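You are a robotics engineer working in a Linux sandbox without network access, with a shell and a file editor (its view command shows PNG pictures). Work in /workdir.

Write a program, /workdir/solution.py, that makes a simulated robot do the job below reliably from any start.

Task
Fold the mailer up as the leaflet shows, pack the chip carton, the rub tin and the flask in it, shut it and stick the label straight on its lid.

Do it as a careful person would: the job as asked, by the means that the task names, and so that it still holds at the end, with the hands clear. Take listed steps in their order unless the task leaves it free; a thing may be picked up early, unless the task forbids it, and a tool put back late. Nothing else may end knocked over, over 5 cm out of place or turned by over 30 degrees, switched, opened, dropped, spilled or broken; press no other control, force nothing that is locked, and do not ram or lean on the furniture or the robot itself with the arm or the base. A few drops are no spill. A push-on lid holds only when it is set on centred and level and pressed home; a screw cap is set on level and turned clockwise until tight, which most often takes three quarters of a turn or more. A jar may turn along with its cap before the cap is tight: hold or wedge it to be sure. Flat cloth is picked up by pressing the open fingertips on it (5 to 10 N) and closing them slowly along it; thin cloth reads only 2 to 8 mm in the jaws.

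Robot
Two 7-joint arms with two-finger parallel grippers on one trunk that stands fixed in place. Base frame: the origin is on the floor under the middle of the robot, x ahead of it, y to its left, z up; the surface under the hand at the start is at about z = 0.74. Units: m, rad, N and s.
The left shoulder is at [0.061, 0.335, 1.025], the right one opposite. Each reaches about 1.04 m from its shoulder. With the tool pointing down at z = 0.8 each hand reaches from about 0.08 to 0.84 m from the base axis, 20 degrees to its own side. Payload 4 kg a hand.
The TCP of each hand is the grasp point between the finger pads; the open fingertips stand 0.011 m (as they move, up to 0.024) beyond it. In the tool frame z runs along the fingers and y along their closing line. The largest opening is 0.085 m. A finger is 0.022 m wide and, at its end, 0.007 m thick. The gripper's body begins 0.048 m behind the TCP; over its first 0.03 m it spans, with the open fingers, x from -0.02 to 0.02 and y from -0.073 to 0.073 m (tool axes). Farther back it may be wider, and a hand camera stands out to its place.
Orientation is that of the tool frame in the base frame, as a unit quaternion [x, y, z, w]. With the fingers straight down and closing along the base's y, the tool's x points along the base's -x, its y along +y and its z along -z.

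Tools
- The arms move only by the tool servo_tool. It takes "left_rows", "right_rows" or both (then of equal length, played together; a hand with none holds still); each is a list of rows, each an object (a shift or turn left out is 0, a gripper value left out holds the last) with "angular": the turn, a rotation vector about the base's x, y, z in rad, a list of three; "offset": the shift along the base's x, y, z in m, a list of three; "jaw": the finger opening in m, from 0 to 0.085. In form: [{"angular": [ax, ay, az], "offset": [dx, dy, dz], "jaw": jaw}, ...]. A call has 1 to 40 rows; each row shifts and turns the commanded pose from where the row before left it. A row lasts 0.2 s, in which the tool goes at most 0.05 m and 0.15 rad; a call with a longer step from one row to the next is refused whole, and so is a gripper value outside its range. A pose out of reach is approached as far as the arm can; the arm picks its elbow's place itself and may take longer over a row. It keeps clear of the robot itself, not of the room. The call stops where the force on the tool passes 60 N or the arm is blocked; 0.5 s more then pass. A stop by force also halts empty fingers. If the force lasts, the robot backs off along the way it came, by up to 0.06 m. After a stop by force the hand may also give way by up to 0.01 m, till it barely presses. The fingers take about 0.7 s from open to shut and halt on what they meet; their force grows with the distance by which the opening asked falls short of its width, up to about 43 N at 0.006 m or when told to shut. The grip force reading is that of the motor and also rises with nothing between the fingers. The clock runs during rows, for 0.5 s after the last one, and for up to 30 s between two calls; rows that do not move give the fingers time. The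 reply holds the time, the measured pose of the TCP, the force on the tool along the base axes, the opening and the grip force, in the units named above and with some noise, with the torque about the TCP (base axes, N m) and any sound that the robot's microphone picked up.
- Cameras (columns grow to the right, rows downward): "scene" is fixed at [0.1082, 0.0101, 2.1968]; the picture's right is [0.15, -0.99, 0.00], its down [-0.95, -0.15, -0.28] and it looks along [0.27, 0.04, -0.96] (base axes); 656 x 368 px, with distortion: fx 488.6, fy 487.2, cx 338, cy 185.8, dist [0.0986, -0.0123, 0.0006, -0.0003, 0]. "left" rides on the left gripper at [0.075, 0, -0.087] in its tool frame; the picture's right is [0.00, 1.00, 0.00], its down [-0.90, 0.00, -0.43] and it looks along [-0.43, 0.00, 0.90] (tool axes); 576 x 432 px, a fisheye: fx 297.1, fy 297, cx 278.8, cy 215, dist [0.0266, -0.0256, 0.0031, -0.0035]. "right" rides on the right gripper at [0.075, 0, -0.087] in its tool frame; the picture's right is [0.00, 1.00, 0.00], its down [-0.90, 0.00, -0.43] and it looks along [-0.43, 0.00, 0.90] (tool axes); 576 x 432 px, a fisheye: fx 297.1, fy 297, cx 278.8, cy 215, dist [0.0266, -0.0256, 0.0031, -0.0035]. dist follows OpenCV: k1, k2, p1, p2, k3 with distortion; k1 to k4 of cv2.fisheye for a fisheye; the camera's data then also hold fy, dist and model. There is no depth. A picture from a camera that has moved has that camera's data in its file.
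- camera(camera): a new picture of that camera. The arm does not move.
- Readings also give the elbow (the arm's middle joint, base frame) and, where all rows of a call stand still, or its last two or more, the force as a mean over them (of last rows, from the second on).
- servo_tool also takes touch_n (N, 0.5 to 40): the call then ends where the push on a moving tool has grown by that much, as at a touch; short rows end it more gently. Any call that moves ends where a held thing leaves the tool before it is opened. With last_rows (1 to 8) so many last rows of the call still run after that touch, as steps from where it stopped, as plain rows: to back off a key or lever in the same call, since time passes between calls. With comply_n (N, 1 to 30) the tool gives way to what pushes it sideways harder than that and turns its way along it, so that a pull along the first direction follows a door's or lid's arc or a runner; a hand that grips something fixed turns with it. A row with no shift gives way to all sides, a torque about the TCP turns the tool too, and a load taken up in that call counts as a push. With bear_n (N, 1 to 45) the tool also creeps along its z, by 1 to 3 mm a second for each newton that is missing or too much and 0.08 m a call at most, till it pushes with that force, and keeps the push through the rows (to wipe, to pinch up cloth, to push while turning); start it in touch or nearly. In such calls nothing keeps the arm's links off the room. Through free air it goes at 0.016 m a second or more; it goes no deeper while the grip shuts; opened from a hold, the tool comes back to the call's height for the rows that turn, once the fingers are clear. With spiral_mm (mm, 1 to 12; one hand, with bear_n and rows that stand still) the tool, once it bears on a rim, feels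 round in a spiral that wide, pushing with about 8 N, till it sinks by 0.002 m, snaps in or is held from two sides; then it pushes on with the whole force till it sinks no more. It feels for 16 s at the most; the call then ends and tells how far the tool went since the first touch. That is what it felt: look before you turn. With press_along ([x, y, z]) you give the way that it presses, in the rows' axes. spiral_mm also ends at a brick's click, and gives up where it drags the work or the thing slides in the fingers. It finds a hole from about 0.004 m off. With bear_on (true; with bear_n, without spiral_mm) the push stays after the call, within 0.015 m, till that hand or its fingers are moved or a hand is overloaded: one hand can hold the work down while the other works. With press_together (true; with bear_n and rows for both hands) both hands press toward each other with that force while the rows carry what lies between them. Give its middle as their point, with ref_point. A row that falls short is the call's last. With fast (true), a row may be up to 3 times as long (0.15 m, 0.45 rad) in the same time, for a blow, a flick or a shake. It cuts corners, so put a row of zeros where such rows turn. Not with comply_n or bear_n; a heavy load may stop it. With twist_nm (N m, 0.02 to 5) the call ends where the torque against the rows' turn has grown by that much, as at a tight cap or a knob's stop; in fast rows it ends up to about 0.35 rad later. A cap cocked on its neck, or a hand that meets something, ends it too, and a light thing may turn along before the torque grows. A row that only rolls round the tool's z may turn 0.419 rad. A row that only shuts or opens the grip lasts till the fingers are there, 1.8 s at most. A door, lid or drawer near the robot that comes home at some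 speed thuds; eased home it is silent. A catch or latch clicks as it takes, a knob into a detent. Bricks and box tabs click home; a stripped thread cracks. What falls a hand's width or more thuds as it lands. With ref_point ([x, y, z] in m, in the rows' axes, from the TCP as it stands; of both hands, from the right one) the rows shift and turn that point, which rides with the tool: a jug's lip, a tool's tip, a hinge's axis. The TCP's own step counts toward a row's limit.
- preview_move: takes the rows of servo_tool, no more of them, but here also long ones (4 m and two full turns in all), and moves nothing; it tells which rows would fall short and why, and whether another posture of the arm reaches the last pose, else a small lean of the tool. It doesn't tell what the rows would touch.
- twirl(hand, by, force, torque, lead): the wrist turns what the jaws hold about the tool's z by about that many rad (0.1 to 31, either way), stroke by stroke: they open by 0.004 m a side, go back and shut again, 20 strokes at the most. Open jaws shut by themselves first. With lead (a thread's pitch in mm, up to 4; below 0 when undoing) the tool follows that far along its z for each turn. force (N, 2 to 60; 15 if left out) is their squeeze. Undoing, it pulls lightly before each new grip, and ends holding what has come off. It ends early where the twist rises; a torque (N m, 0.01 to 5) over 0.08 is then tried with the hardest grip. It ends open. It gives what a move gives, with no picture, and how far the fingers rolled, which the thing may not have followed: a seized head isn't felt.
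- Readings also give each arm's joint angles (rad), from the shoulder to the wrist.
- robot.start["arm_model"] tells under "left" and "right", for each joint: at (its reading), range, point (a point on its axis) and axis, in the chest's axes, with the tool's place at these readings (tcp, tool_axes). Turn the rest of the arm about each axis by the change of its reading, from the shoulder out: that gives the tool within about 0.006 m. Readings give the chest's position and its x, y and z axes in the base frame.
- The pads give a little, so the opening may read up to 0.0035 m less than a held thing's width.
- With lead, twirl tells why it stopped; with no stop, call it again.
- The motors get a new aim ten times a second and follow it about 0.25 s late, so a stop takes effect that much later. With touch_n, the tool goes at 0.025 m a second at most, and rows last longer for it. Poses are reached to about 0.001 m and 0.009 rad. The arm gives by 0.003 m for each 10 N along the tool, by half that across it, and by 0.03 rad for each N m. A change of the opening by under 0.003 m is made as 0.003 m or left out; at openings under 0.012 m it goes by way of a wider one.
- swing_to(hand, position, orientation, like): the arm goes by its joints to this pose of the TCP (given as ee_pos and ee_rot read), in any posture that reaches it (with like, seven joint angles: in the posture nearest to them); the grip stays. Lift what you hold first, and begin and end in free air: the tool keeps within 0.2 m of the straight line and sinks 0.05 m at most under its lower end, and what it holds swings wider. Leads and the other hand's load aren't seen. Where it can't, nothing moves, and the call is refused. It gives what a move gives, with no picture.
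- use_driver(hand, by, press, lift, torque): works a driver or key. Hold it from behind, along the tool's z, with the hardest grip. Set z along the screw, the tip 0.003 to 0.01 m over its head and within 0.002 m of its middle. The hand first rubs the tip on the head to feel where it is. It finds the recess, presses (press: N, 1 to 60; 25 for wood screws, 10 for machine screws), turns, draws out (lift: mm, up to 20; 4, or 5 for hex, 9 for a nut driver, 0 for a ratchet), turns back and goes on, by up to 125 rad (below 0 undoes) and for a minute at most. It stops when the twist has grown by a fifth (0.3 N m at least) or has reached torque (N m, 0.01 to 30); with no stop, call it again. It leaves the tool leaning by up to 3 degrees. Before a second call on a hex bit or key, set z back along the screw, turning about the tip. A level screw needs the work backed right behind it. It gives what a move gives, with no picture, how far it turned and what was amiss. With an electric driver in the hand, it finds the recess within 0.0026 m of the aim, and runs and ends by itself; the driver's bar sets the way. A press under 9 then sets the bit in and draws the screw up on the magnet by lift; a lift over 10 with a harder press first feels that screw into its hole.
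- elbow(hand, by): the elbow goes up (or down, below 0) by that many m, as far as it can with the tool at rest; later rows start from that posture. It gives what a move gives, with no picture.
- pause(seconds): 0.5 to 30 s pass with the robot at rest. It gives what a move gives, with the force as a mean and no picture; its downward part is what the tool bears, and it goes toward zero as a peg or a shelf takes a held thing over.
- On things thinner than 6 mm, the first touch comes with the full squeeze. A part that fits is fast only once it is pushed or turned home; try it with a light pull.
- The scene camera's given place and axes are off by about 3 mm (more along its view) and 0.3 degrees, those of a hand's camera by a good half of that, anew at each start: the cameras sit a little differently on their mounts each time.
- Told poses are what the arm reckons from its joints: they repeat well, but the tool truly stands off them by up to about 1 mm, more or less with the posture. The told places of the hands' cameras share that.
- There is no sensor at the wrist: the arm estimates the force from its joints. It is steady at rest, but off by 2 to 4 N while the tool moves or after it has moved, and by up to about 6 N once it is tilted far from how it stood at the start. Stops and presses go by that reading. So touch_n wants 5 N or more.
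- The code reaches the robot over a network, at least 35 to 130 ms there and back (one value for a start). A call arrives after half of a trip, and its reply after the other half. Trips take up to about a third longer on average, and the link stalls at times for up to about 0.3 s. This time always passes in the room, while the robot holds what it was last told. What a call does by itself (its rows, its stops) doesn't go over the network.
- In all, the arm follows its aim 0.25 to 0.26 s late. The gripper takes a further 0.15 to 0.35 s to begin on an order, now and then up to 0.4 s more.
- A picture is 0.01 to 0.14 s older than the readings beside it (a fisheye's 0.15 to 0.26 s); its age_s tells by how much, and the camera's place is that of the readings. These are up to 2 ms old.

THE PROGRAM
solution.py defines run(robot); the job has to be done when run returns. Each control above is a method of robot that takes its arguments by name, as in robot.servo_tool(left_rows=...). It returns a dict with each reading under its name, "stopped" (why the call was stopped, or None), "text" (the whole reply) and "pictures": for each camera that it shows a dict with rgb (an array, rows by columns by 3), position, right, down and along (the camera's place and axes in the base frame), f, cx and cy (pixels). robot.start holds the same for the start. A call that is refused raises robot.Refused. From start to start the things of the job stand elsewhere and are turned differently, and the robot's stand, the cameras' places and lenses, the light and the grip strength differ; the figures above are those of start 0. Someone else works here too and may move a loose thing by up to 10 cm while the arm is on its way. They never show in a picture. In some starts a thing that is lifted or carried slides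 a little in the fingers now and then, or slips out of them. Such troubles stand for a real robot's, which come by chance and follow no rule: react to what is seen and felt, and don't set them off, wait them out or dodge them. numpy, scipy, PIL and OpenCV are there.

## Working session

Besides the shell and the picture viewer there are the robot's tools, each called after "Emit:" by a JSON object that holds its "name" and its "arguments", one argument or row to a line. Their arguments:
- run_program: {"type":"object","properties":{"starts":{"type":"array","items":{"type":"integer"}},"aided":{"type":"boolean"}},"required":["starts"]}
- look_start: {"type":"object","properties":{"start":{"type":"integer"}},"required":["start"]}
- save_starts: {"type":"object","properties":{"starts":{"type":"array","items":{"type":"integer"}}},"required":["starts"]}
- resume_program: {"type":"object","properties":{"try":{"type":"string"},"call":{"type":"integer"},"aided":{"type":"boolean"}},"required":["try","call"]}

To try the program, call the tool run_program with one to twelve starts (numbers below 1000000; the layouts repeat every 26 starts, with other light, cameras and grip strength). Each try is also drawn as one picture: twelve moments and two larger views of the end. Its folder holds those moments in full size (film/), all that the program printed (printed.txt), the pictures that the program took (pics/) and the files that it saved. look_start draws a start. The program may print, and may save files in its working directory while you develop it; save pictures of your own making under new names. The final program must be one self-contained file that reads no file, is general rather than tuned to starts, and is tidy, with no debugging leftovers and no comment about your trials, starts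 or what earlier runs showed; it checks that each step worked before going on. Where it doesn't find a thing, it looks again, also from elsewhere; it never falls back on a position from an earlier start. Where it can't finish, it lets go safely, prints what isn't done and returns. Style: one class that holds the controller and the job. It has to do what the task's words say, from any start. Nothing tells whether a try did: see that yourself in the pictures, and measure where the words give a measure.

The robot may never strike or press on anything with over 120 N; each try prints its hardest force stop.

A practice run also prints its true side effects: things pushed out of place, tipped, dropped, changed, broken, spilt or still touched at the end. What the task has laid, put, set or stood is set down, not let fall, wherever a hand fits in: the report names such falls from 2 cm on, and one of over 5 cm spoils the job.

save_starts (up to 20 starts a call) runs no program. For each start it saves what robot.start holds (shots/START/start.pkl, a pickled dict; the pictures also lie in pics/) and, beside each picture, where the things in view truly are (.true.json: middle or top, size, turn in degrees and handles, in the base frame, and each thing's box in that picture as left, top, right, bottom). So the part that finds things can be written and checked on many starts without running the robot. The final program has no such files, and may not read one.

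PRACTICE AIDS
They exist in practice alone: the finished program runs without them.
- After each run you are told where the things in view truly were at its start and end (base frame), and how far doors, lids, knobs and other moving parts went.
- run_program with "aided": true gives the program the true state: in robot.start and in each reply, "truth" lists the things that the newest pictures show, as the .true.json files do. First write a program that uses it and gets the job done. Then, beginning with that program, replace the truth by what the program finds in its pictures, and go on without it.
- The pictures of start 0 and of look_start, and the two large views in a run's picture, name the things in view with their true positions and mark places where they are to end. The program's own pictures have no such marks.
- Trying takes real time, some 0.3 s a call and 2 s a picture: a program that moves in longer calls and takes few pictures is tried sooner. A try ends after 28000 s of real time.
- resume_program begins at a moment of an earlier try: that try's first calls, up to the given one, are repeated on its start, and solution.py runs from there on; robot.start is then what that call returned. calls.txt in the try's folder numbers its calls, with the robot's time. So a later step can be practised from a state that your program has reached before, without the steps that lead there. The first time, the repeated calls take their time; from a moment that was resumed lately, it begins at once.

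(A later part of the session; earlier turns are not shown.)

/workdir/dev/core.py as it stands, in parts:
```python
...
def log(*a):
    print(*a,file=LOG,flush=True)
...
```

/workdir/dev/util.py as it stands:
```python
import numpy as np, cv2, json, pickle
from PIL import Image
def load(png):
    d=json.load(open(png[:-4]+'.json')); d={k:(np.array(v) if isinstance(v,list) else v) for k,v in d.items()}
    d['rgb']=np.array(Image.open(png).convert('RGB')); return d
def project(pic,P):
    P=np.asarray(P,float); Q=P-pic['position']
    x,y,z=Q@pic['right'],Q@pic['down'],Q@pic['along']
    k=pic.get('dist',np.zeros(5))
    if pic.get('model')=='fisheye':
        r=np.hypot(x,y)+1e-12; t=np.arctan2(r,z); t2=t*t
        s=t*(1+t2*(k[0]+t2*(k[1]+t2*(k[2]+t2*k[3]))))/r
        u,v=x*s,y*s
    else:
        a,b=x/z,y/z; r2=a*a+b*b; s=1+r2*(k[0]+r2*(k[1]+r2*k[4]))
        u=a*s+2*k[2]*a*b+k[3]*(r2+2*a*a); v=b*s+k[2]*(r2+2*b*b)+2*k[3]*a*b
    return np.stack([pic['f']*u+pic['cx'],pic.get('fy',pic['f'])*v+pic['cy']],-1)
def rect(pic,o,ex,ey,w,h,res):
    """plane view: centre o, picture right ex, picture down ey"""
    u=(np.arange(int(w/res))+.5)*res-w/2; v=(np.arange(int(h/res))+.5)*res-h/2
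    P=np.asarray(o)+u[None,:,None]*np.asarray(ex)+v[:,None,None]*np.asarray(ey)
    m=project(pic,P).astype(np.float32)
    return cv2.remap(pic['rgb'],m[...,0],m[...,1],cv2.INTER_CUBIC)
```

Emit:
{"name": "run_program", "arguments": {
  "starts": [1,9,12,15,20,23],
  "aided": true
}}

```text
start 1: the program ran to its end; ended at 50 s after 18 calls; force stops 0; side effects: none; picture: runs/054_start1/film.png
truly, at the start (base frame, m): mailer middle [0.512, 0.053, 0.741], turned -96.0 degrees; chip carton middle [0.749, 0.39, 0.748], turned -63.0 degrees; mailer inside top [0.516, 0.053, 0.743], turned -96.0 degrees; rub tin middle [0.567, 0.402, 0.748], turned -135.0 degrees; flask middle [0.802, 0.208, 0.748], turned 166.0 degrees; label middle [0.659, -0.302, 0.815], turned -97.0 degrees; mailer left inner wall middle [0.533, 0.263, 0.741], turned to 0.0 degrees (shut 90.0, open 0.0); mailer left wall top middle [0.529, 0.225, 0.741], turned to 0.0 degrees (shut 90.0, open 0.0); mailer left outer wall middle [0.525, 0.187, 0.741], turned to -0.0 degrees (shut 90.0, open 0.0); mailer left front ear middle [0.432, 0.183, 0.741], turned to -0.0 degrees (shut 90.0, open 0.0); mailer left back ear middle [0.617, 0.165, 0.741], turned to 0.0 degrees (shut 90.0, open 0.0); mailer right wall top middle [0.495, -0.119, 0.741], turned to 0.0 degrees (shut 90.0, open 0.0); mailer right inner wall middle [0.492, -0.157, 0.741], turned to 0.0 degrees (shut 90.0, open 0.0); mailer right outer wall middle [0.499, -0.08, 0.741], turned to -0.0 degrees (shut 90.0, open 0.0); mailer right front ear middle [0.408, -0.058, 0.741], turned to -0.0 degrees (shut 90.0, open 0.0); mailer left lid wing middle [0.71, 0.148, 0.741], turned to 0.0 degrees (shut 90.0,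 open 0.0)
truly, at the end (base frame, m): mailer middle [0.512, 0.053, 0.741], turned -96.0 degrees; chip carton middle [0.749, 0.39, 0.748], turned -63.0 degrees; mailer inside top [0.516, 0.053, 0.743], turned -96.0 degrees; rub tin middle [0.567, 0.402, 0.748], turned -135.0 degrees; flask middle [0.802, 0.208, 0.748], turned 166.0 degrees; label middle [0.659, -0.302, 0.815], turned -97.0 degrees; label feeder middle [0.694, -0.307, 0.777], turned -97.0 degrees; mailer left inner wall middle [0.533, 0.263, 0.741], turned to 0.0 degrees (shut 90.0, open 0.0); mailer left wall top middle [0.529, 0.225, 0.741], turned to 0.0 degrees (shut 90.0, open 0.0); mailer left outer wall middle [0.525, 0.187, 0.741], turned to -0.0 degrees (shut 90.0, open 0.0); mailer left front ear middle [0.432, 0.183, 0.741], turned to -0.0 degrees (shut 90.0, open 0.0); mailer right inner wall middle [0.492, -0.157, 0.741], turned to 0.0 degrees (shut 90.0, open 0.0); mailer left back ear middle [0.617, 0.165, 0.741], turned to 0.0 degrees (shut 90.0, open 0.0)
truly, parts that move: mailer left inner wall turns from 90 (shut) to 0 (open) degrees: 0 at the start, 0 to 0 on the way, 0 at the end; mailer left wall top turns from 90 (shut) to 0 (open) degrees: 0 at the start, 0 to 0 on the way, 0 at the end; mailer left outer wall turns from 90 (shut) to 0 (open) degrees: -0 at the start, -0 to -0 on the way, -0 at the end; mailer left front ear turns from 90 (shut) to 0 (open) degrees: -0 at the start, -0 to -0 on the way, -0 at the end; mailer left back ear turns from 90 (shut) to 0 (open) degrees: 0 at the start, 0 to 0 on the way, 0 at the end; mailer right wall top turns from 90 (shut) to 0 (open) degrees: 0 at the start, 0 to 0 on the way, 0 at the end; mailer right inner wall turns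 from 90 (shut) to 0 (open) degrees: 0 at the start, 0 to 0 on the way, 0 at the end; mailer right outer wall turns from 90 (shut) to 0 (open) degrees: -0 at the start, -0 to -0 on the way, -0 at the end

start 9: the program crashed; ended at 14 s after 2 calls; force stops 0; side effects: none; picture: runs/054_start9/film.png
truly, at the start (base frame, m): mailer middle [0.371, 0.014, 0.741], turned -92.0 degrees; chip carton middle [0.377, 0.425, 0.748], turned -9.0 degrees; mailer inside top [0.375, 0.014, 0.743], turned -92.0 degrees; rub tin middle [0.531, 0.402, 0.748], turned 166.0 degrees; flask middle [0.634, 0.226, 0.748], turned -114.0 degrees; label middle [0.373, -0.331, 0.815], turned -89.0 degrees; mailer back wall middle [0.466, 0.011, 0.741], turned to -0.0 degrees (shut 90.0, open 0.0); mailer right back ear middle [0.461, -0.11, 0.741], turned to 0.0 degrees (shut 90.0, open 0.0); mailer lid middle [0.558, 0.008, 0.741], turned to -0.0 degrees (shut 90.0, open 0.0); mailer right lid wing middle [0.555, -0.105, 0.741], turned to 0.0 degrees (shut 90.0, open 0.0); mailer right outer wall middle [0.367, -0.12, 0.741], turned to -0.0 degrees (shut 90.0, open 0.0); mailer right wall top middle [0.366, -0.159, 0.741], turned to 0.0 degrees (shut 90.0, open 0.0); mailer left back ear middle [0.467, 0.132, 0.741], turned to 0.0 degrees (shut 90.0, open 0.0); mailer right inner wall middle [0.365, -0.197, 0.741], turned to 0.0 degrees (shut 90.0, open 0.0); mailer front wall middle [0.277, 0.016, 0.741], turned to -0.0 degrees (shut 90.0, open 0.0); mailer left lid wing middle [0.562, 0.122, 0.741], turned to 0.0 degrees (shut 90.0, open 0.0)
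truly, at the end (base frame, m): mailer middle [0.371, 0.014, 0.741], turned -92.0 degrees; chip carton middle [0.377, 0.425, 0.748], turned -9.0 degrees; mailer inside top [0.375, 0.014, 0.743], turned -92.0 degrees; rub tin middle [0.531, 0.402, 0.748], turned 166.0 degrees; flask middle [0.634, 0.226, 0.748], turned -114.0 degrees; label middle [0.373, -0.331, 0.815], turned -89.0 degrees; label feeder middle [0.408, -0.33, 0.777], turned -89.0 degrees; mailer right inner wall middle [0.365, -0.197, 0.741], turned to 0.0 degrees (shut 90.0, open 0.0); mailer left front ear middle [0.281, 0.138, 0.741], turned to -0.0 degrees (shut 90.0, open 0.0); mailer front wall middle [0.277, 0.016, 0.741], turned to -0.0 degrees (shut 90.0, open 0.0); mailer right wall top middle [0.366, -0.159, 0.741], turned to 0.0 degrees (shut 90.0, open 0.0); mailer right back ear middle [0.461, -0.11, 0.741], turned to 0.0 degrees (shut 90.0, open 0.0); mailer right lid wing middle [0.555, -0.105, 0.741], turned to 0.0 degrees (shut 90.0, open 0.0)
truly, parts that move: mailer back wall turns from 90 (shut) to 0 (open) degrees: -0 at the start, -0 to -0 on the way, -0 at the end; mailer right back ear turns from 90 (shut) to 0 (open) degrees: 0 at the start, 0 to 0 on the way, 0 at the end; mailer lid turns from 90 (shut) to 0 (open) degrees: -0 at the start, -0 to -0 on the way, -0 at the end; mailer right lid wing turns from 90 (shut) to 0 (open) degrees: 0 at the start, 0 to 0 on the way, 0 at the end; mailer right outer wall turns from 90 (shut) to 0 (open) degrees: -0 at the start, -0 to -0 on the way, -0 at the end; mailer right wall top turns from 90 (shut) to 0 (open) degrees: 0 at the start, 0 to 0 on the way, 0 at the end; mailer left back ear turns from 90 (shut) to 0 (open)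 degrees: 0 at the start, 0 to 0 on the way, 0 at the end; mailer right inner wall turns from 90 (shut) to 0 (open) degrees: 0 at the start, 0 to 0 on the way, 0 at the end
Traceback (most recent call last):
  File "solution.py", line 515, in run
    c.travel('right',P(-0.40,-Y),0.25); c.travel('left',P(0.17,-Y),0.25); pic('left','in'); pic('right','out')
                                        ~~~~~~~~^^^^^^^^^^^^^^^^^^^^^^^^
  File "solution.py", line 217, in travel
    self.run(hand,min(ways,key=lambda t:t[0])[1],tag='to rest')
    ~~~~~~~~^^^^^^^^^^^^^^^^^^^^^^^^^^^^^^^^^^^^^^^^^^^^^^^^^^^
  File "solution.py", line 176, in run
    def run(self,h,path,speed=0.22,tag='',**kw): return self.move({h:path},speed,tag=tag,**kw)
                                                        ~~~~~~~~~^^^^^^^^^^^^^^^^^^^^^^^^^^^^^
  File "solution.py", line 172, in move
    log(*[(h,self.now[h+'_joint angles']) for h in rows]); raise RuntimeError('reach')
                                                           ^^^^^^^^^^^^^^^^^^^^^^^^^^^
RuntimeError: reach

start 12: the program ran to its end; ended at 49 s after 18 calls; force stops 0; side effects: none; picture: runs/054_start12/film.png
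truly, at the start (base frame, m): mailer middle [0.522, -0.122, 0.741], turned 128.0 degrees; chip carton middle [0.414, 0.209, 0.748], turned 55.0 degrees; mailer inside top [0.519, -0.125, 0.743], turned 128.0 degrees; rub tin middle [0.291, 0.163, 0.748], turned 93.0 degrees; flask middle [0.604, 0.177, 0.748], turned 173.0 degrees; label middle [0.419, -0.484, 0.815], turned -79.0 degrees; mailer left back ear middle [0.524, -0.275, 0.741], turned to 0.0 degrees (shut 90.0, open 0.0); mailer left lid wing middle [0.445, -0.327, 0.741], turned to 0.0 degrees (shut 90.0, open 0.0); label feeder middle [0.453, -0.477, 0.777], turned -79.0 degrees; mailer right front ear middle [0.52, 0.031, 0.741], turned to -0.0 degrees (shut 90.0, open 0.0); mailer left outer wall middle [0.605, -0.227, 0.741], turned to -0.0 degrees (shut 90.0, open 0.0); mailer right inner wall middle [0.391, 0.044, 0.741], turned to 0.0 degrees (shut 90.0, open 0.0); mailer left wall top middle [0.629, -0.258, 0.741], turned to 0.0 degrees (shut 90.0, open 0.0); mailer lid middle [0.375, -0.238, 0.741], turned to -0.0 degrees (shut 90.0, open 0.0); mailer back wall middle [0.448, -0.181, 0.741], turned to -0.0 degrees (shut 90.0, open 0.0); mailer left inner wall middle [0.653, -0.288, 0.741], turned to 0.0 degrees (shut 90.0, open 0.0)
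truly, at the end (base frame, m): mailer middle [0.522, -0.122, 0.741], turned 128.0 degrees; chip carton middle [0.414, 0.209, 0.748], turned 55.0 degrees; mailer inside top [0.519, -0.125, 0.743], turned 128.0 degrees; rub tin middle [0.291, 0.163, 0.748], turned 93.0 degrees; flask middle [0.604, 0.177, 0.748], turned 173.0 degrees; label middle [0.419, -0.484, 0.815], turned -79.0 degrees; label feeder middle [0.453, -0.477, 0.777], turned -79.0 degrees; mailer left lid wing middle [0.445, -0.327, 0.741], turned to 0.0 degrees (shut 90.0, open 0.0); mailer left back ear middle [0.524, -0.275, 0.741], turned to 0.0 degrees (shut 90.0, open 0.0); mailer left inner wall middle [0.653, -0.288, 0.741], turned to 0.0 degrees (shut 90.0, open 0.0); mailer left wall top middle [0.629, -0.258, 0.741], turned to 0.0 degrees (shut 90.0, open 0.0); mailer left outer wall middle [0.605, -0.227, 0.741], turned to -0.0 degrees (shut 90.0, open 0.0); mailer lid middle [0.375, -0.238, 0.741], turned to -0.0 degrees (shut 90.0, open 0.0); mailer tuck flap middle [0.305, -0.293, 0.741], turned to -0.0 degrees (shut 90.0, open 0.0); mailer back wall middle [0.448, -0.181, 0.741], turned to -0.0 degrees (shut 90.0, open 0.0)
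truly, parts that move: mailer left back ear turns from 90 (shut) to 0 (open) degrees: 0 at the start, 0 to 0 on the way, 0 at the end; mailer left lid wing turns from 90 (shut) to 0 (open) degrees: 0 at the start, 0 to 0 on the way, 0 at the end; mailer right front ear turns from 90 (shut) to 0 (open) degrees: -0 at the start, -0 to -0 on the way, -0 at the end; mailer left outer wall turns from 90 (shut) to 0 (open) degrees: -0 at the start, -0 to -0 on the way, -0 at the end; mailer right inner wall turns from 90 (shut) to 0 (open) degrees: 0 at the start, 0 to 0 on the way, 0 at the end; mailer left wall top turns from 90 (shut) to 0 (open) degrees: 0 at the start, 0 to 0 on the way, 0 at the end; mailer lid turns from 90 (shut) to 0 (open) degrees: -0 at the start, -0 to -0 on the way, -0 at the end; mailer back wall turns from 90 (shut) to 0 (open) degrees: -0 at the start, -0 to -0 on the way, -0 at the end

start 15: the program crashed; ended at 42 s after 14 calls; force stops 0; side effects: none; picture: runs/054_start15/film.png
truly, at the start (base frame, m): mailer middle [0.635, 0.078, 0.741], turned 91.0 degrees; chip carton middle [0.542, 0.399, 0.748], turned 175.0 degrees; mailer inside top [0.631, 0.078, 0.743], turned 91.0 degrees; rub tin middle [0.461, 0.301, 0.748], turned 111.0 degrees; flask middle [0.789, 0.342, 0.748], turned -11.0 degrees; label middle [0.474, -0.415, 0.815], turned -75.0 degrees; mailer left lid wing middle [0.449, -0.038, 0.741], turned to 0.0 degrees (shut 90.0, open 0.0); mailer left back ear middle [0.544, -0.044, 0.741], turned to 0.0 degrees (shut 90.0, open 0.0); mailer lid middle [0.448, 0.076, 0.741], turned to -0.0 degrees (shut 90.0, open 0.0); mailer left wall top middle [0.637, -0.095, 0.741], turned to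 0.0 degrees (shut 90.0, open 0.0); mailer left inner wall middle [0.638, -0.133, 0.741], turned to 0.0 degrees (shut 90.0, open 0.0); mailer left outer wall middle [0.637, -0.056, 0.741], turned to -0.0 degrees (shut 90.0, open 0.0); mailer tuck flap middle [0.359, 0.075, 0.741], turned to -0.0 degrees (shut 90.0, open 0.0); mailer back wall middle [0.541, 0.077, 0.741], turned to -0.0 degrees (shut 90.0, open 0.0); mailer right lid wing middle [0.447, 0.189, 0.741], turned to 0.0 degrees (shut 90.0, open 0.0); mailer right back ear middle [0.541, 0.198, 0.741], turned to 0.0 degrees (shut 90.0, open 0.0)
truly, at the end (base frame, m): mailer middle [0.635, 0.078, 0.741], turned 91.0 degrees; chip carton middle [0.542, 0.399, 0.748], turned 175.0 degrees; mailer inside top [0.631, 0.078, 0.743], turned 91.0 degrees; rub tin middle [0.461, 0.301, 0.748], turned 111.0 degrees; flask middle [0.789, 0.342, 0.748], turned -11.0 degrees; label middle [0.474, -0.415, 0.815], turned -75.0 degrees; label feeder middle [0.508, -0.406, 0.777], turned -75.0 degrees
truly, parts that move: mailer left lid wing turns from 90 (shut) to 0 (open) degrees: 0 at the start, 0 to 0 on the way, 0 at the end; mailer left back ear turns from 90 (shut) to 0 (open) degrees: 0 at the start, 0 to 0 on the way, 0 at the end; mailer lid turns from 90 (shut) to 0 (open) degrees: -0 at the start, -0 to -0 on the way, -0 at the end; mailer left wall top turns from 90 (shut) to 0 (open) degrees: 0 at the start, 0 to 0 on the way, 0 at the end; mailer left inner wall turns from 90 (shut) to 0 (open) degrees: 0 at the start, 0 to 0 on the way, 0 at the end; mailer left outer wall turns from 90 (shut) to 0 (open) degrees: -0 at the start, -0 to -0 on the way, -0 at the end; mailer tuck flap turns from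 90 (shut) to 0 (open) degrees: -0 at the start, -0 to -0 on the way, -0 at the end; mailer back wall turns from 90 (shut) to 0 (open) degrees: -0 at the start, -0 to -0 on the way, -0 at the end
Traceback (most recent call last):
  File "solution.py", line 519, in run
    c.travel(h,P(y,-s*Y,x,0.2),0.2); pic(h,'c1'); c.travel(h,P(y,s*Y,x,0.2),0.2); pic(h,'c2'); c.travel(h,P(s*0.45,s*Y),0.25)
    ~~~~~~~~^^^^^^^^^^^^^^^^^^^^^^^
  File "solution.py", line 217, in travel
    self.run(hand,min(ways,key=lambda t:t[0])[1],tag='to rest')
    ~~~~~~~~^^^^^^^^^^^^^^^^^^^^^^^^^^^^^^^^^^^^^^^^^^^^^^^^^^^
  File "solution.py", line 176, in run
    def run(self,h,path,speed=0.22,tag='',**kw): return self.move({h:path},speed,tag=tag,**kw)
                                                        ~~~~~~~~~^^^^^^^^^^^^^^^^^^^^^^^^^^^^^
  File "solution.py", line 172, in move
    log(*[(h,self.now[h+'_joint angles']) for h in rows]); raise RuntimeError('reach')
                                                           ^^^^^^^^^^^^^^^^^^^^^^^^^^^
RuntimeError: reach

start 20: the program ran to its end; ended at 62 s after 20 calls; force stops 0; side effects: none; picture: runs/054_start20/film.png
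truly, at the start (base frame, m): mailer middle [0.525, 0.121, 0.741], turned -11.0 degrees; chip carton middle [0.369, 0.475, 0.748], turned -160.0 degrees; mailer inside top [0.526, 0.125, 0.743], turned -11.0 degrees; rub tin middle [0.362, 0.324, 0.748], turned 67.0 degrees; flask middle [0.525, 0.553, 0.748], turned 104.0 degrees; label middle [0.551, -0.197, 0.815], turned -91.0 degrees; mailer tuck flap middle [0.578, 0.393, 0.741], turned to -0.0 degrees (shut 90.0, open 0.0); mailer left front ear middle [0.389, 0.052, 0.741], turned to -0.0 degrees (shut 90.0, open 0.0); mailer front wall middle [0.508, 0.029, 0.741], turned to 0.0 degrees (shut 90.0, open 0.0); mailer left lid wing middle [0.449, 0.327, 0.741], turned to 0.0 degrees (shut 90.0, open 0.0); mailer left outer wall middle [0.394, 0.146, 0.741], turned to -0.0 degrees (shut 90.0, open 0.0); mailer left wall top middle [0.356, 0.154, 0.741], turned to 0.0 degrees (shut 90.0, open 0.0); mailer lid middle [0.561, 0.305, 0.741], turned to -0.0 degrees (shut 90.0, open 0.0); mailer left inner wall middle [0.318, 0.161, 0.741], turned to 0.0 degrees (shut 90.0, open 0.0); label feeder middle [0.586, -0.198, 0.777], turned -91.0 degrees; mailer right lid wing middle [0.672, 0.284, 0.741], turned to 0.0 degrees (shut 90.0, open 0.0)
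truly, at the end (base frame, m): mailer middle [0.525, 0.121, 0.741], turned -11.0 degrees; chip carton middle [0.369, 0.475, 0.748], turned -160.0 degrees; mailer inside top [0.526, 0.125, 0.743], turned -11.0 degrees; rub tin middle [0.362, 0.324, 0.748], turned 67.0 degrees; flask middle [0.525, 0.553, 0.748], turned 104.0 degrees; label middle [0.551, -0.197, 0.815], turned -91.0 degrees; mailer tuck flap middle [0.578, 0.393, 0.741], turned to -0.0 degrees (shut 90.0, open 0.0); mailer left lid wing middle [0.449, 0.327, 0.741], turned to 0.0 degrees (shut 90.0, open 0.0); mailer lid middle [0.561, 0.305, 0.741], turned to -0.0 degrees (shut 90.0, open 0.0); label feeder middle [0.586, -0.198, 0.777], turned -91.0 degrees; mailer right lid wing middle [0.672, 0.284, 0.741], turned to 0.0 degrees (shut 90.0, open 0.0); mailer left back ear middle [0.424, 0.235, 0.741], turned to 0.0 degrees (shut 90.0, open 0.0); mailer back wall middle [0.543, 0.214, 0.741], turned to -0.0 degrees (shut 90.0, open 0.0); mailer right back ear middle [0.662, 0.19, 0.741], turned to 0.0 degrees (shut 90.0, open 0.0)
truly, parts that move: mailer tuck flap turns from 90 (shut) to 0 (open) degrees: -0 at the start, -0 to -0 on the way, -0 at the end; mailer left front ear turns from 90 (shut) to 0 (open) degrees: -0 at the start, -0 to -0 on the way, -0 at the end; mailer front wall turns from 90 (shut) to 0 (open) degrees: 0 at the start, 0 to 0 on the way, 0 at the end; mailer left lid wing turns from 90 (shut) to 0 (open) degrees: 0 at the start, 0 to 0 on the way, 0 at the end; mailer left outer wall turns from 90 (shut) to 0 (open) degrees: -0 at the start, -0 to -0 on the way, -0 at the end; mailer left wall top turns from 90 (shut) to 0 (open) degrees: 0 at the start, 0 to 0 on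 the way, 0 at the end; mailer lid turns from 90 (shut) to 0 (open) degrees: -0 at the start, -0 to -0 on the way, -0 at the end; mailer left inner wall turns from 90 (shut) to 0 (open) degrees: 0 at the start, 0 to 0 on the way, 0 at the end

start 23: the program crashed; ended at 14 s after 2 calls; force stops 0; side effects: none; picture: runs/054_start23/film.png
truly, at the start (base frame, m): mailer middle [0.699, 0.047, 0.741], turned 93.0 degrees; chip carton middle [0.468, 0.3, 0.748], turned -174.0 degrees; mailer inside top [0.695, 0.046, 0.743], turned 93.0 degrees; rub tin middle [0.418, 0.184, 0.748], turned -128.0 degrees; flask middle [0.609, 0.376, 0.748], turned 97.0 degrees; label middle [0.572, -0.368, 0.815], turned -78.0 degrees; mailer right inner wall middle [0.687, 0.257, 0.741], turned to 0.0 degrees (shut 90.0, open 0.0); mailer right back ear middle [0.599, 0.163, 0.741], turned to 0.0 degrees (shut 90.0, open 0.0); mailer right lid wing middle [0.505, 0.149, 0.741], turned to 0.0 degrees (shut 90.0, open 0.0); mailer right wall top middle [0.689, 0.219, 0.741], turned to 0.0 degrees (shut 90.0, open 0.0); mailer left lid wing middle [0.518, -0.077, 0.741], turned to 0.0 degrees (shut 90.0, open 0.0); mailer right outer wall middle [0.691, 0.18, 0.741], turned to -0.0 degrees (shut 90.0, open 0.0); mailer tuck flap middle [0.423, 0.031, 0.741], turned to -0.0 degrees (shut 90.0, open 0.0); mailer left back ear middle [0.613, -0.08, 0.741], turned to 0.0 degrees (shut 90.0, open 0.0); mailer lid middle [0.512, 0.036, 0.741], turned to -0.0 degrees (shut 90.0, open 0.0); label feeder middle [0.606, -0.361, 0.777], turned -78.0 degrees
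truly, at the end (base frame, m): mailer middle [0.699, 0.047, 0.741], turned 93.0 degrees; chip carton middle [0.468, 0.3, 0.748], turned -174.0 degrees; mailer inside top [0.695, 0.046, 0.743], turned 93.0 degrees; rub tin middle [0.418, 0.184, 0.748], turned -128.0 degrees; flask middle [0.609, 0.376, 0.748], turned 97.0 degrees; label middle [0.572, -0.368, 0.815], turned -78.0 degrees; label feeder middle [0.606, -0.361, 0.777], turned -78.0 degrees; mailer left inner wall middle [0.711, -0.164, 0.741], turned to 0.0 degrees (shut 90.0, open 0.0)
truly, parts that move: mailer right inner wall turns from 90 (shut) to 0 (open) degrees: 0 at the start, 0 to 0 on the way, 0 at the end; mailer right back ear turns from 90 (shut) to 0 (open) degrees: 0 at the start, 0 to 0 on the way, 0 at the end; mailer right lid wing turns from 90 (shut) to 0 (open) degrees: 0 at the start, 0 to 0 on the way, 0 at the end; mailer right wall top turns from 90 (shut) to 0 (open) degrees: 0 at the start, 0 to 0 on the way, 0 at the end; mailer left lid wing turns from 90 (shut) to 0 (open) degrees: 0 at the start, 0 to 0 on the way, 0 at the end; mailer right outer wall turns from 90 (shut) to 0 (open) degrees: -0 at the start, -0 to -0 on the way, -0 at the end; mailer tuck flap turns from 90 (shut) to 0 (open) degrees: -0 at the start, -0 to -0 on the way, -0 at the end; mailer left back ear turns from 90 (shut) to 0 (open) degrees: 0 at the start, 0 to 0 on the way, 0 at the end
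Traceback (most recent call last):
  File "solution.py", line 515, in run
    c.travel('right',P(-0.40,-Y),0.25); c.travel('left',P(0.17,-Y),0.25); pic('left','in'); pic('right','out')
                                        ~~~~~~~~^^^^^^^^^^^^^^^^^^^^^^^^
  File "solution.py", line 217, in travel
    self.run(hand,min(ways,key=lambda t:t[0])[1],tag='to rest')
    ~~~~~~~~^^^^^^^^^^^^^^^^^^^^^^^^^^^^^^^^^^^^^^^^^^^^^^^^^^^
  File "solution.py", line 176, in run
    def run(self,h,path,speed=0.22,tag='',**kw): return self.move({h:path},speed,tag=tag,**kw)
                                                        ~~~~~~~~~^^^^^^^^^^^^^^^^^^^^^^^^^^^^^
  File "solution.py", line 172, in move
    log(*[(h,self.now[h+'_joint angles']) for h in rows]); raise RuntimeError('reach')
                                                           ^^^^^^^^^^^^^^^^^^^^^^^^^^^
RuntimeError: reach
```

```bash
cd /workdir; dev/L | cut -c1-110
```

```text
/workdir/runs/054_start9
1 8s travel r(520,-401,311) e(-0,-1,1) F(-1,-0,-2) o85  | M(371,14,0) y-92 t0
   q 0.3,0.4,0.8,1.4,-0.3,1.5,-1.1 sw-20
   cost 0.20, via rest 0.01 sw26
2 14s to rest l(-46,90,265) e(224,130,95) F(0,0,-1) o85  left hand out of reach, approached as far as the arm 
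('left', [1.869, -0.063, -0.106, 2.025, -0.003, 1.182, -2.342])
```

```bash
cd /workdir && ls runs/054_start12 runs/054_start12/pics | head -40 | tr '\n' ' '; python - <<'E'
import sys; sys.path.insert(0,'dev')
from util import *
out,T=pickle.load(open('runs/054_start12/survey.pkl','rb'))
print(out[0][2].keys())
ims=[o[2]['rgb'] for o in out]
Image.fromarray(np.vstack([np.hstack(ims[:3]),np.hstack(ims[3:6])])).save('pics/m.png')
E
```

```text
runs/054_start12: calls.txt film film.png log.txt pics printed.txt solution.py survey.pkl  runs/054_start12/pics: 000_left.json 000_left.png 000_right.json 000_right.png 000_scene.json 000_scene.png 004_left.json 004_left.png 005_right.json 005_right.png 010_left.json 010_left.png 011_right.json 011_right.png 013_right.json 013_right.png 016_right.json 016_right.png 020_left.json 020_left.png 023_left.json 023_left.png dict_keys(['position', 'right', 'down', 'along', 'f', 'cx', 'cy', 'fy', 'dist', 'model', 'age_s', 'rgb'])
```

View /workdir/pics/m.png

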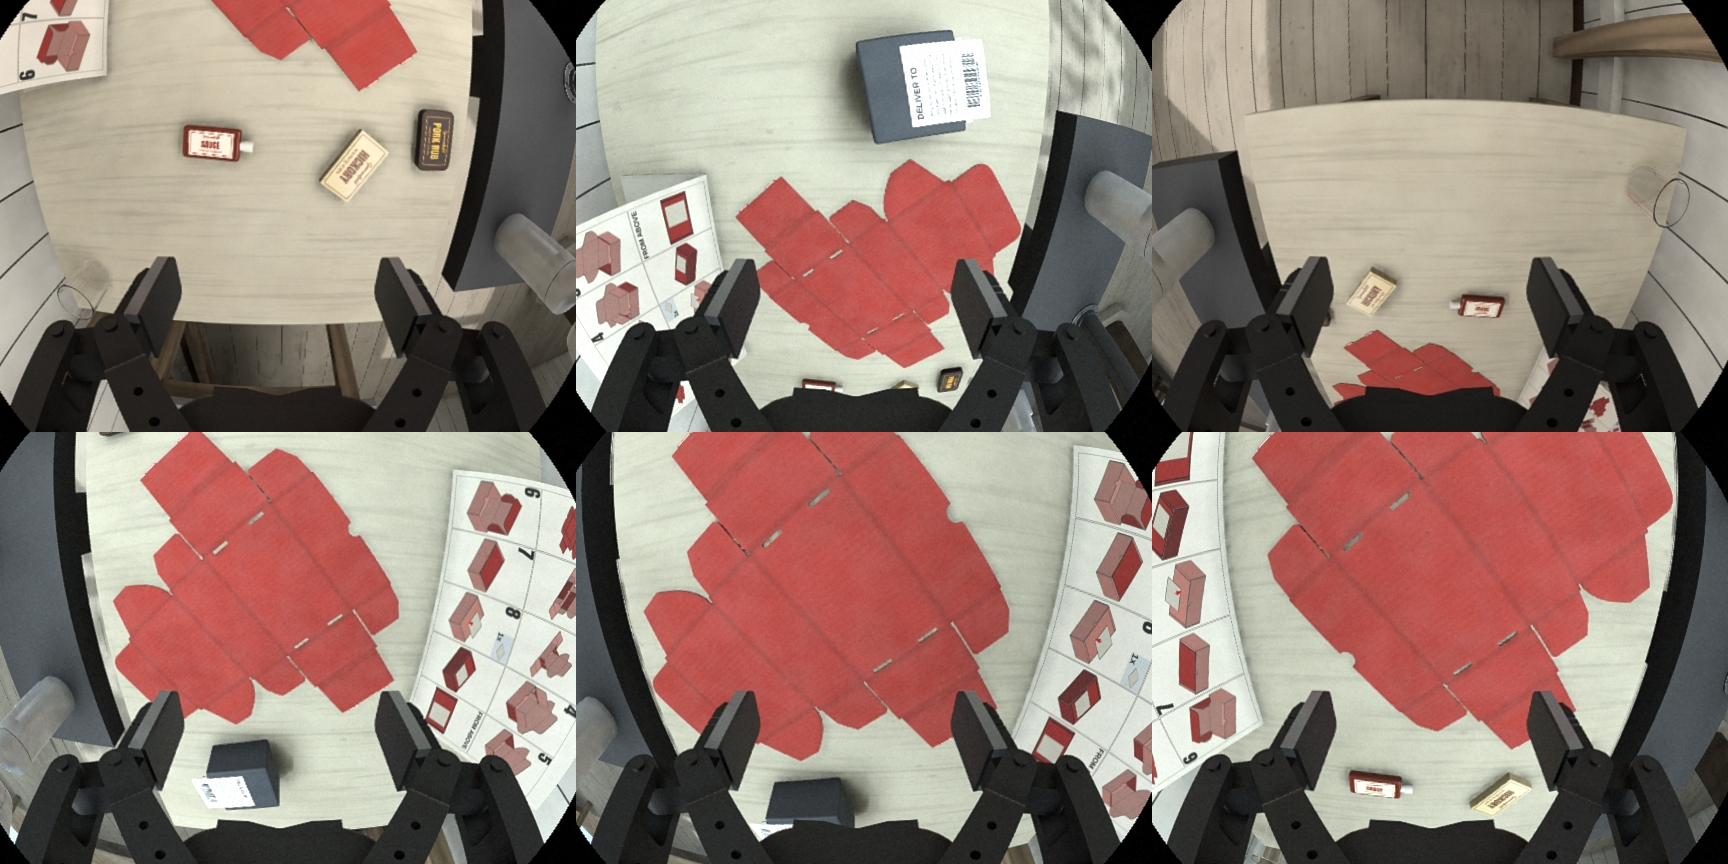

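```bash
cd /workdir && cat > /tmp/a.py <<'E'
import sys; sys.path.insert(0,'dev')
from util import *
import glob
def views(s):
    fs=sorted(f for f in glob.glob(f'runs/054_start{s}/pics/*.png') if '000_' not in f)
    return [load(f) for f in fs]
rows=[]
for s in (1,12,15,20):
    V=views(s)[:4]; xs=np.arange(1.0,0.15,-0.003); ys=np.arange(0.75,-0.65,-0.003)
    P=np.stack(np.broadcast_arrays(xs[:,None],ys[None,:],0.742),-1); acc=0; W=1e-9
    for p in V:
        m=project(p,P).astype(np.float32); im=cv2.remap(p['rgb'],m[...,0],m[...,1],cv2.INTER_LINEAR).astype(float)+4
        ok=(m[...,1]>2)&(np.hypot(m[...,0]-p['cx'],m[...,1]-p['cy'])<285)&(m[...,0]>2)&(m[...,0]<573)&((m[...,1]<250)|(np.abs(m[...,0]-p['cx'])<85)&(m[...,1]<375))
        sel=ok&(P[...,0]>0.4)&(P[...,0]<0.72)&(np.abs(P[...,1])<0.5)&(im[...,0]<1.3*im[...,1]); g=im[...,1]; sel&=g>0.75*np.percentile(g[sel],75)
        ref=np.median(im[sel],0); print(s,ref.round(),end=' ')
        w=ok/np.linalg.norm(P-p['position'],axis=-1)**12
        acc=acc+im/ref*w[...,None]; W=W+w
    im=acc/W[...,None]+1e-3; L=np.log(im)
    yb=(L[...,0]+L[...,1])/2-L[...,2]
    rows.append(np.hstack([np.clip(im*170,0,255),np.repeat(np.clip(128+yb*600,0,255)[...,None],3,-1)]).astype(np.uint8))
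Image.fromarray(np.vstack([np.hstack(rows[:2]),np.hstack(rows[2:])])).save('pics/m.png')
E
python /tmp/a.py
```

```text
1 [188. 184. 168.] 1 [202. 186. 162.] 1 [202. 198. 181.] 1 [202. 186. 162.] 12 [206. 197. 174.] 12 [220. 225. 206.] 12 [193. 184. 162.] 12 [216. 222. 203.] 15 [201. 197. 184.] 15 [203. 195. 181.] 15 [194. 190. 177.] 15 [202. 195. 181.] 20 [157. 151. 140.] 20 [181. 174. 158.] 20 [156. 149. 138.] 20 [174. 167. 152.] 
```

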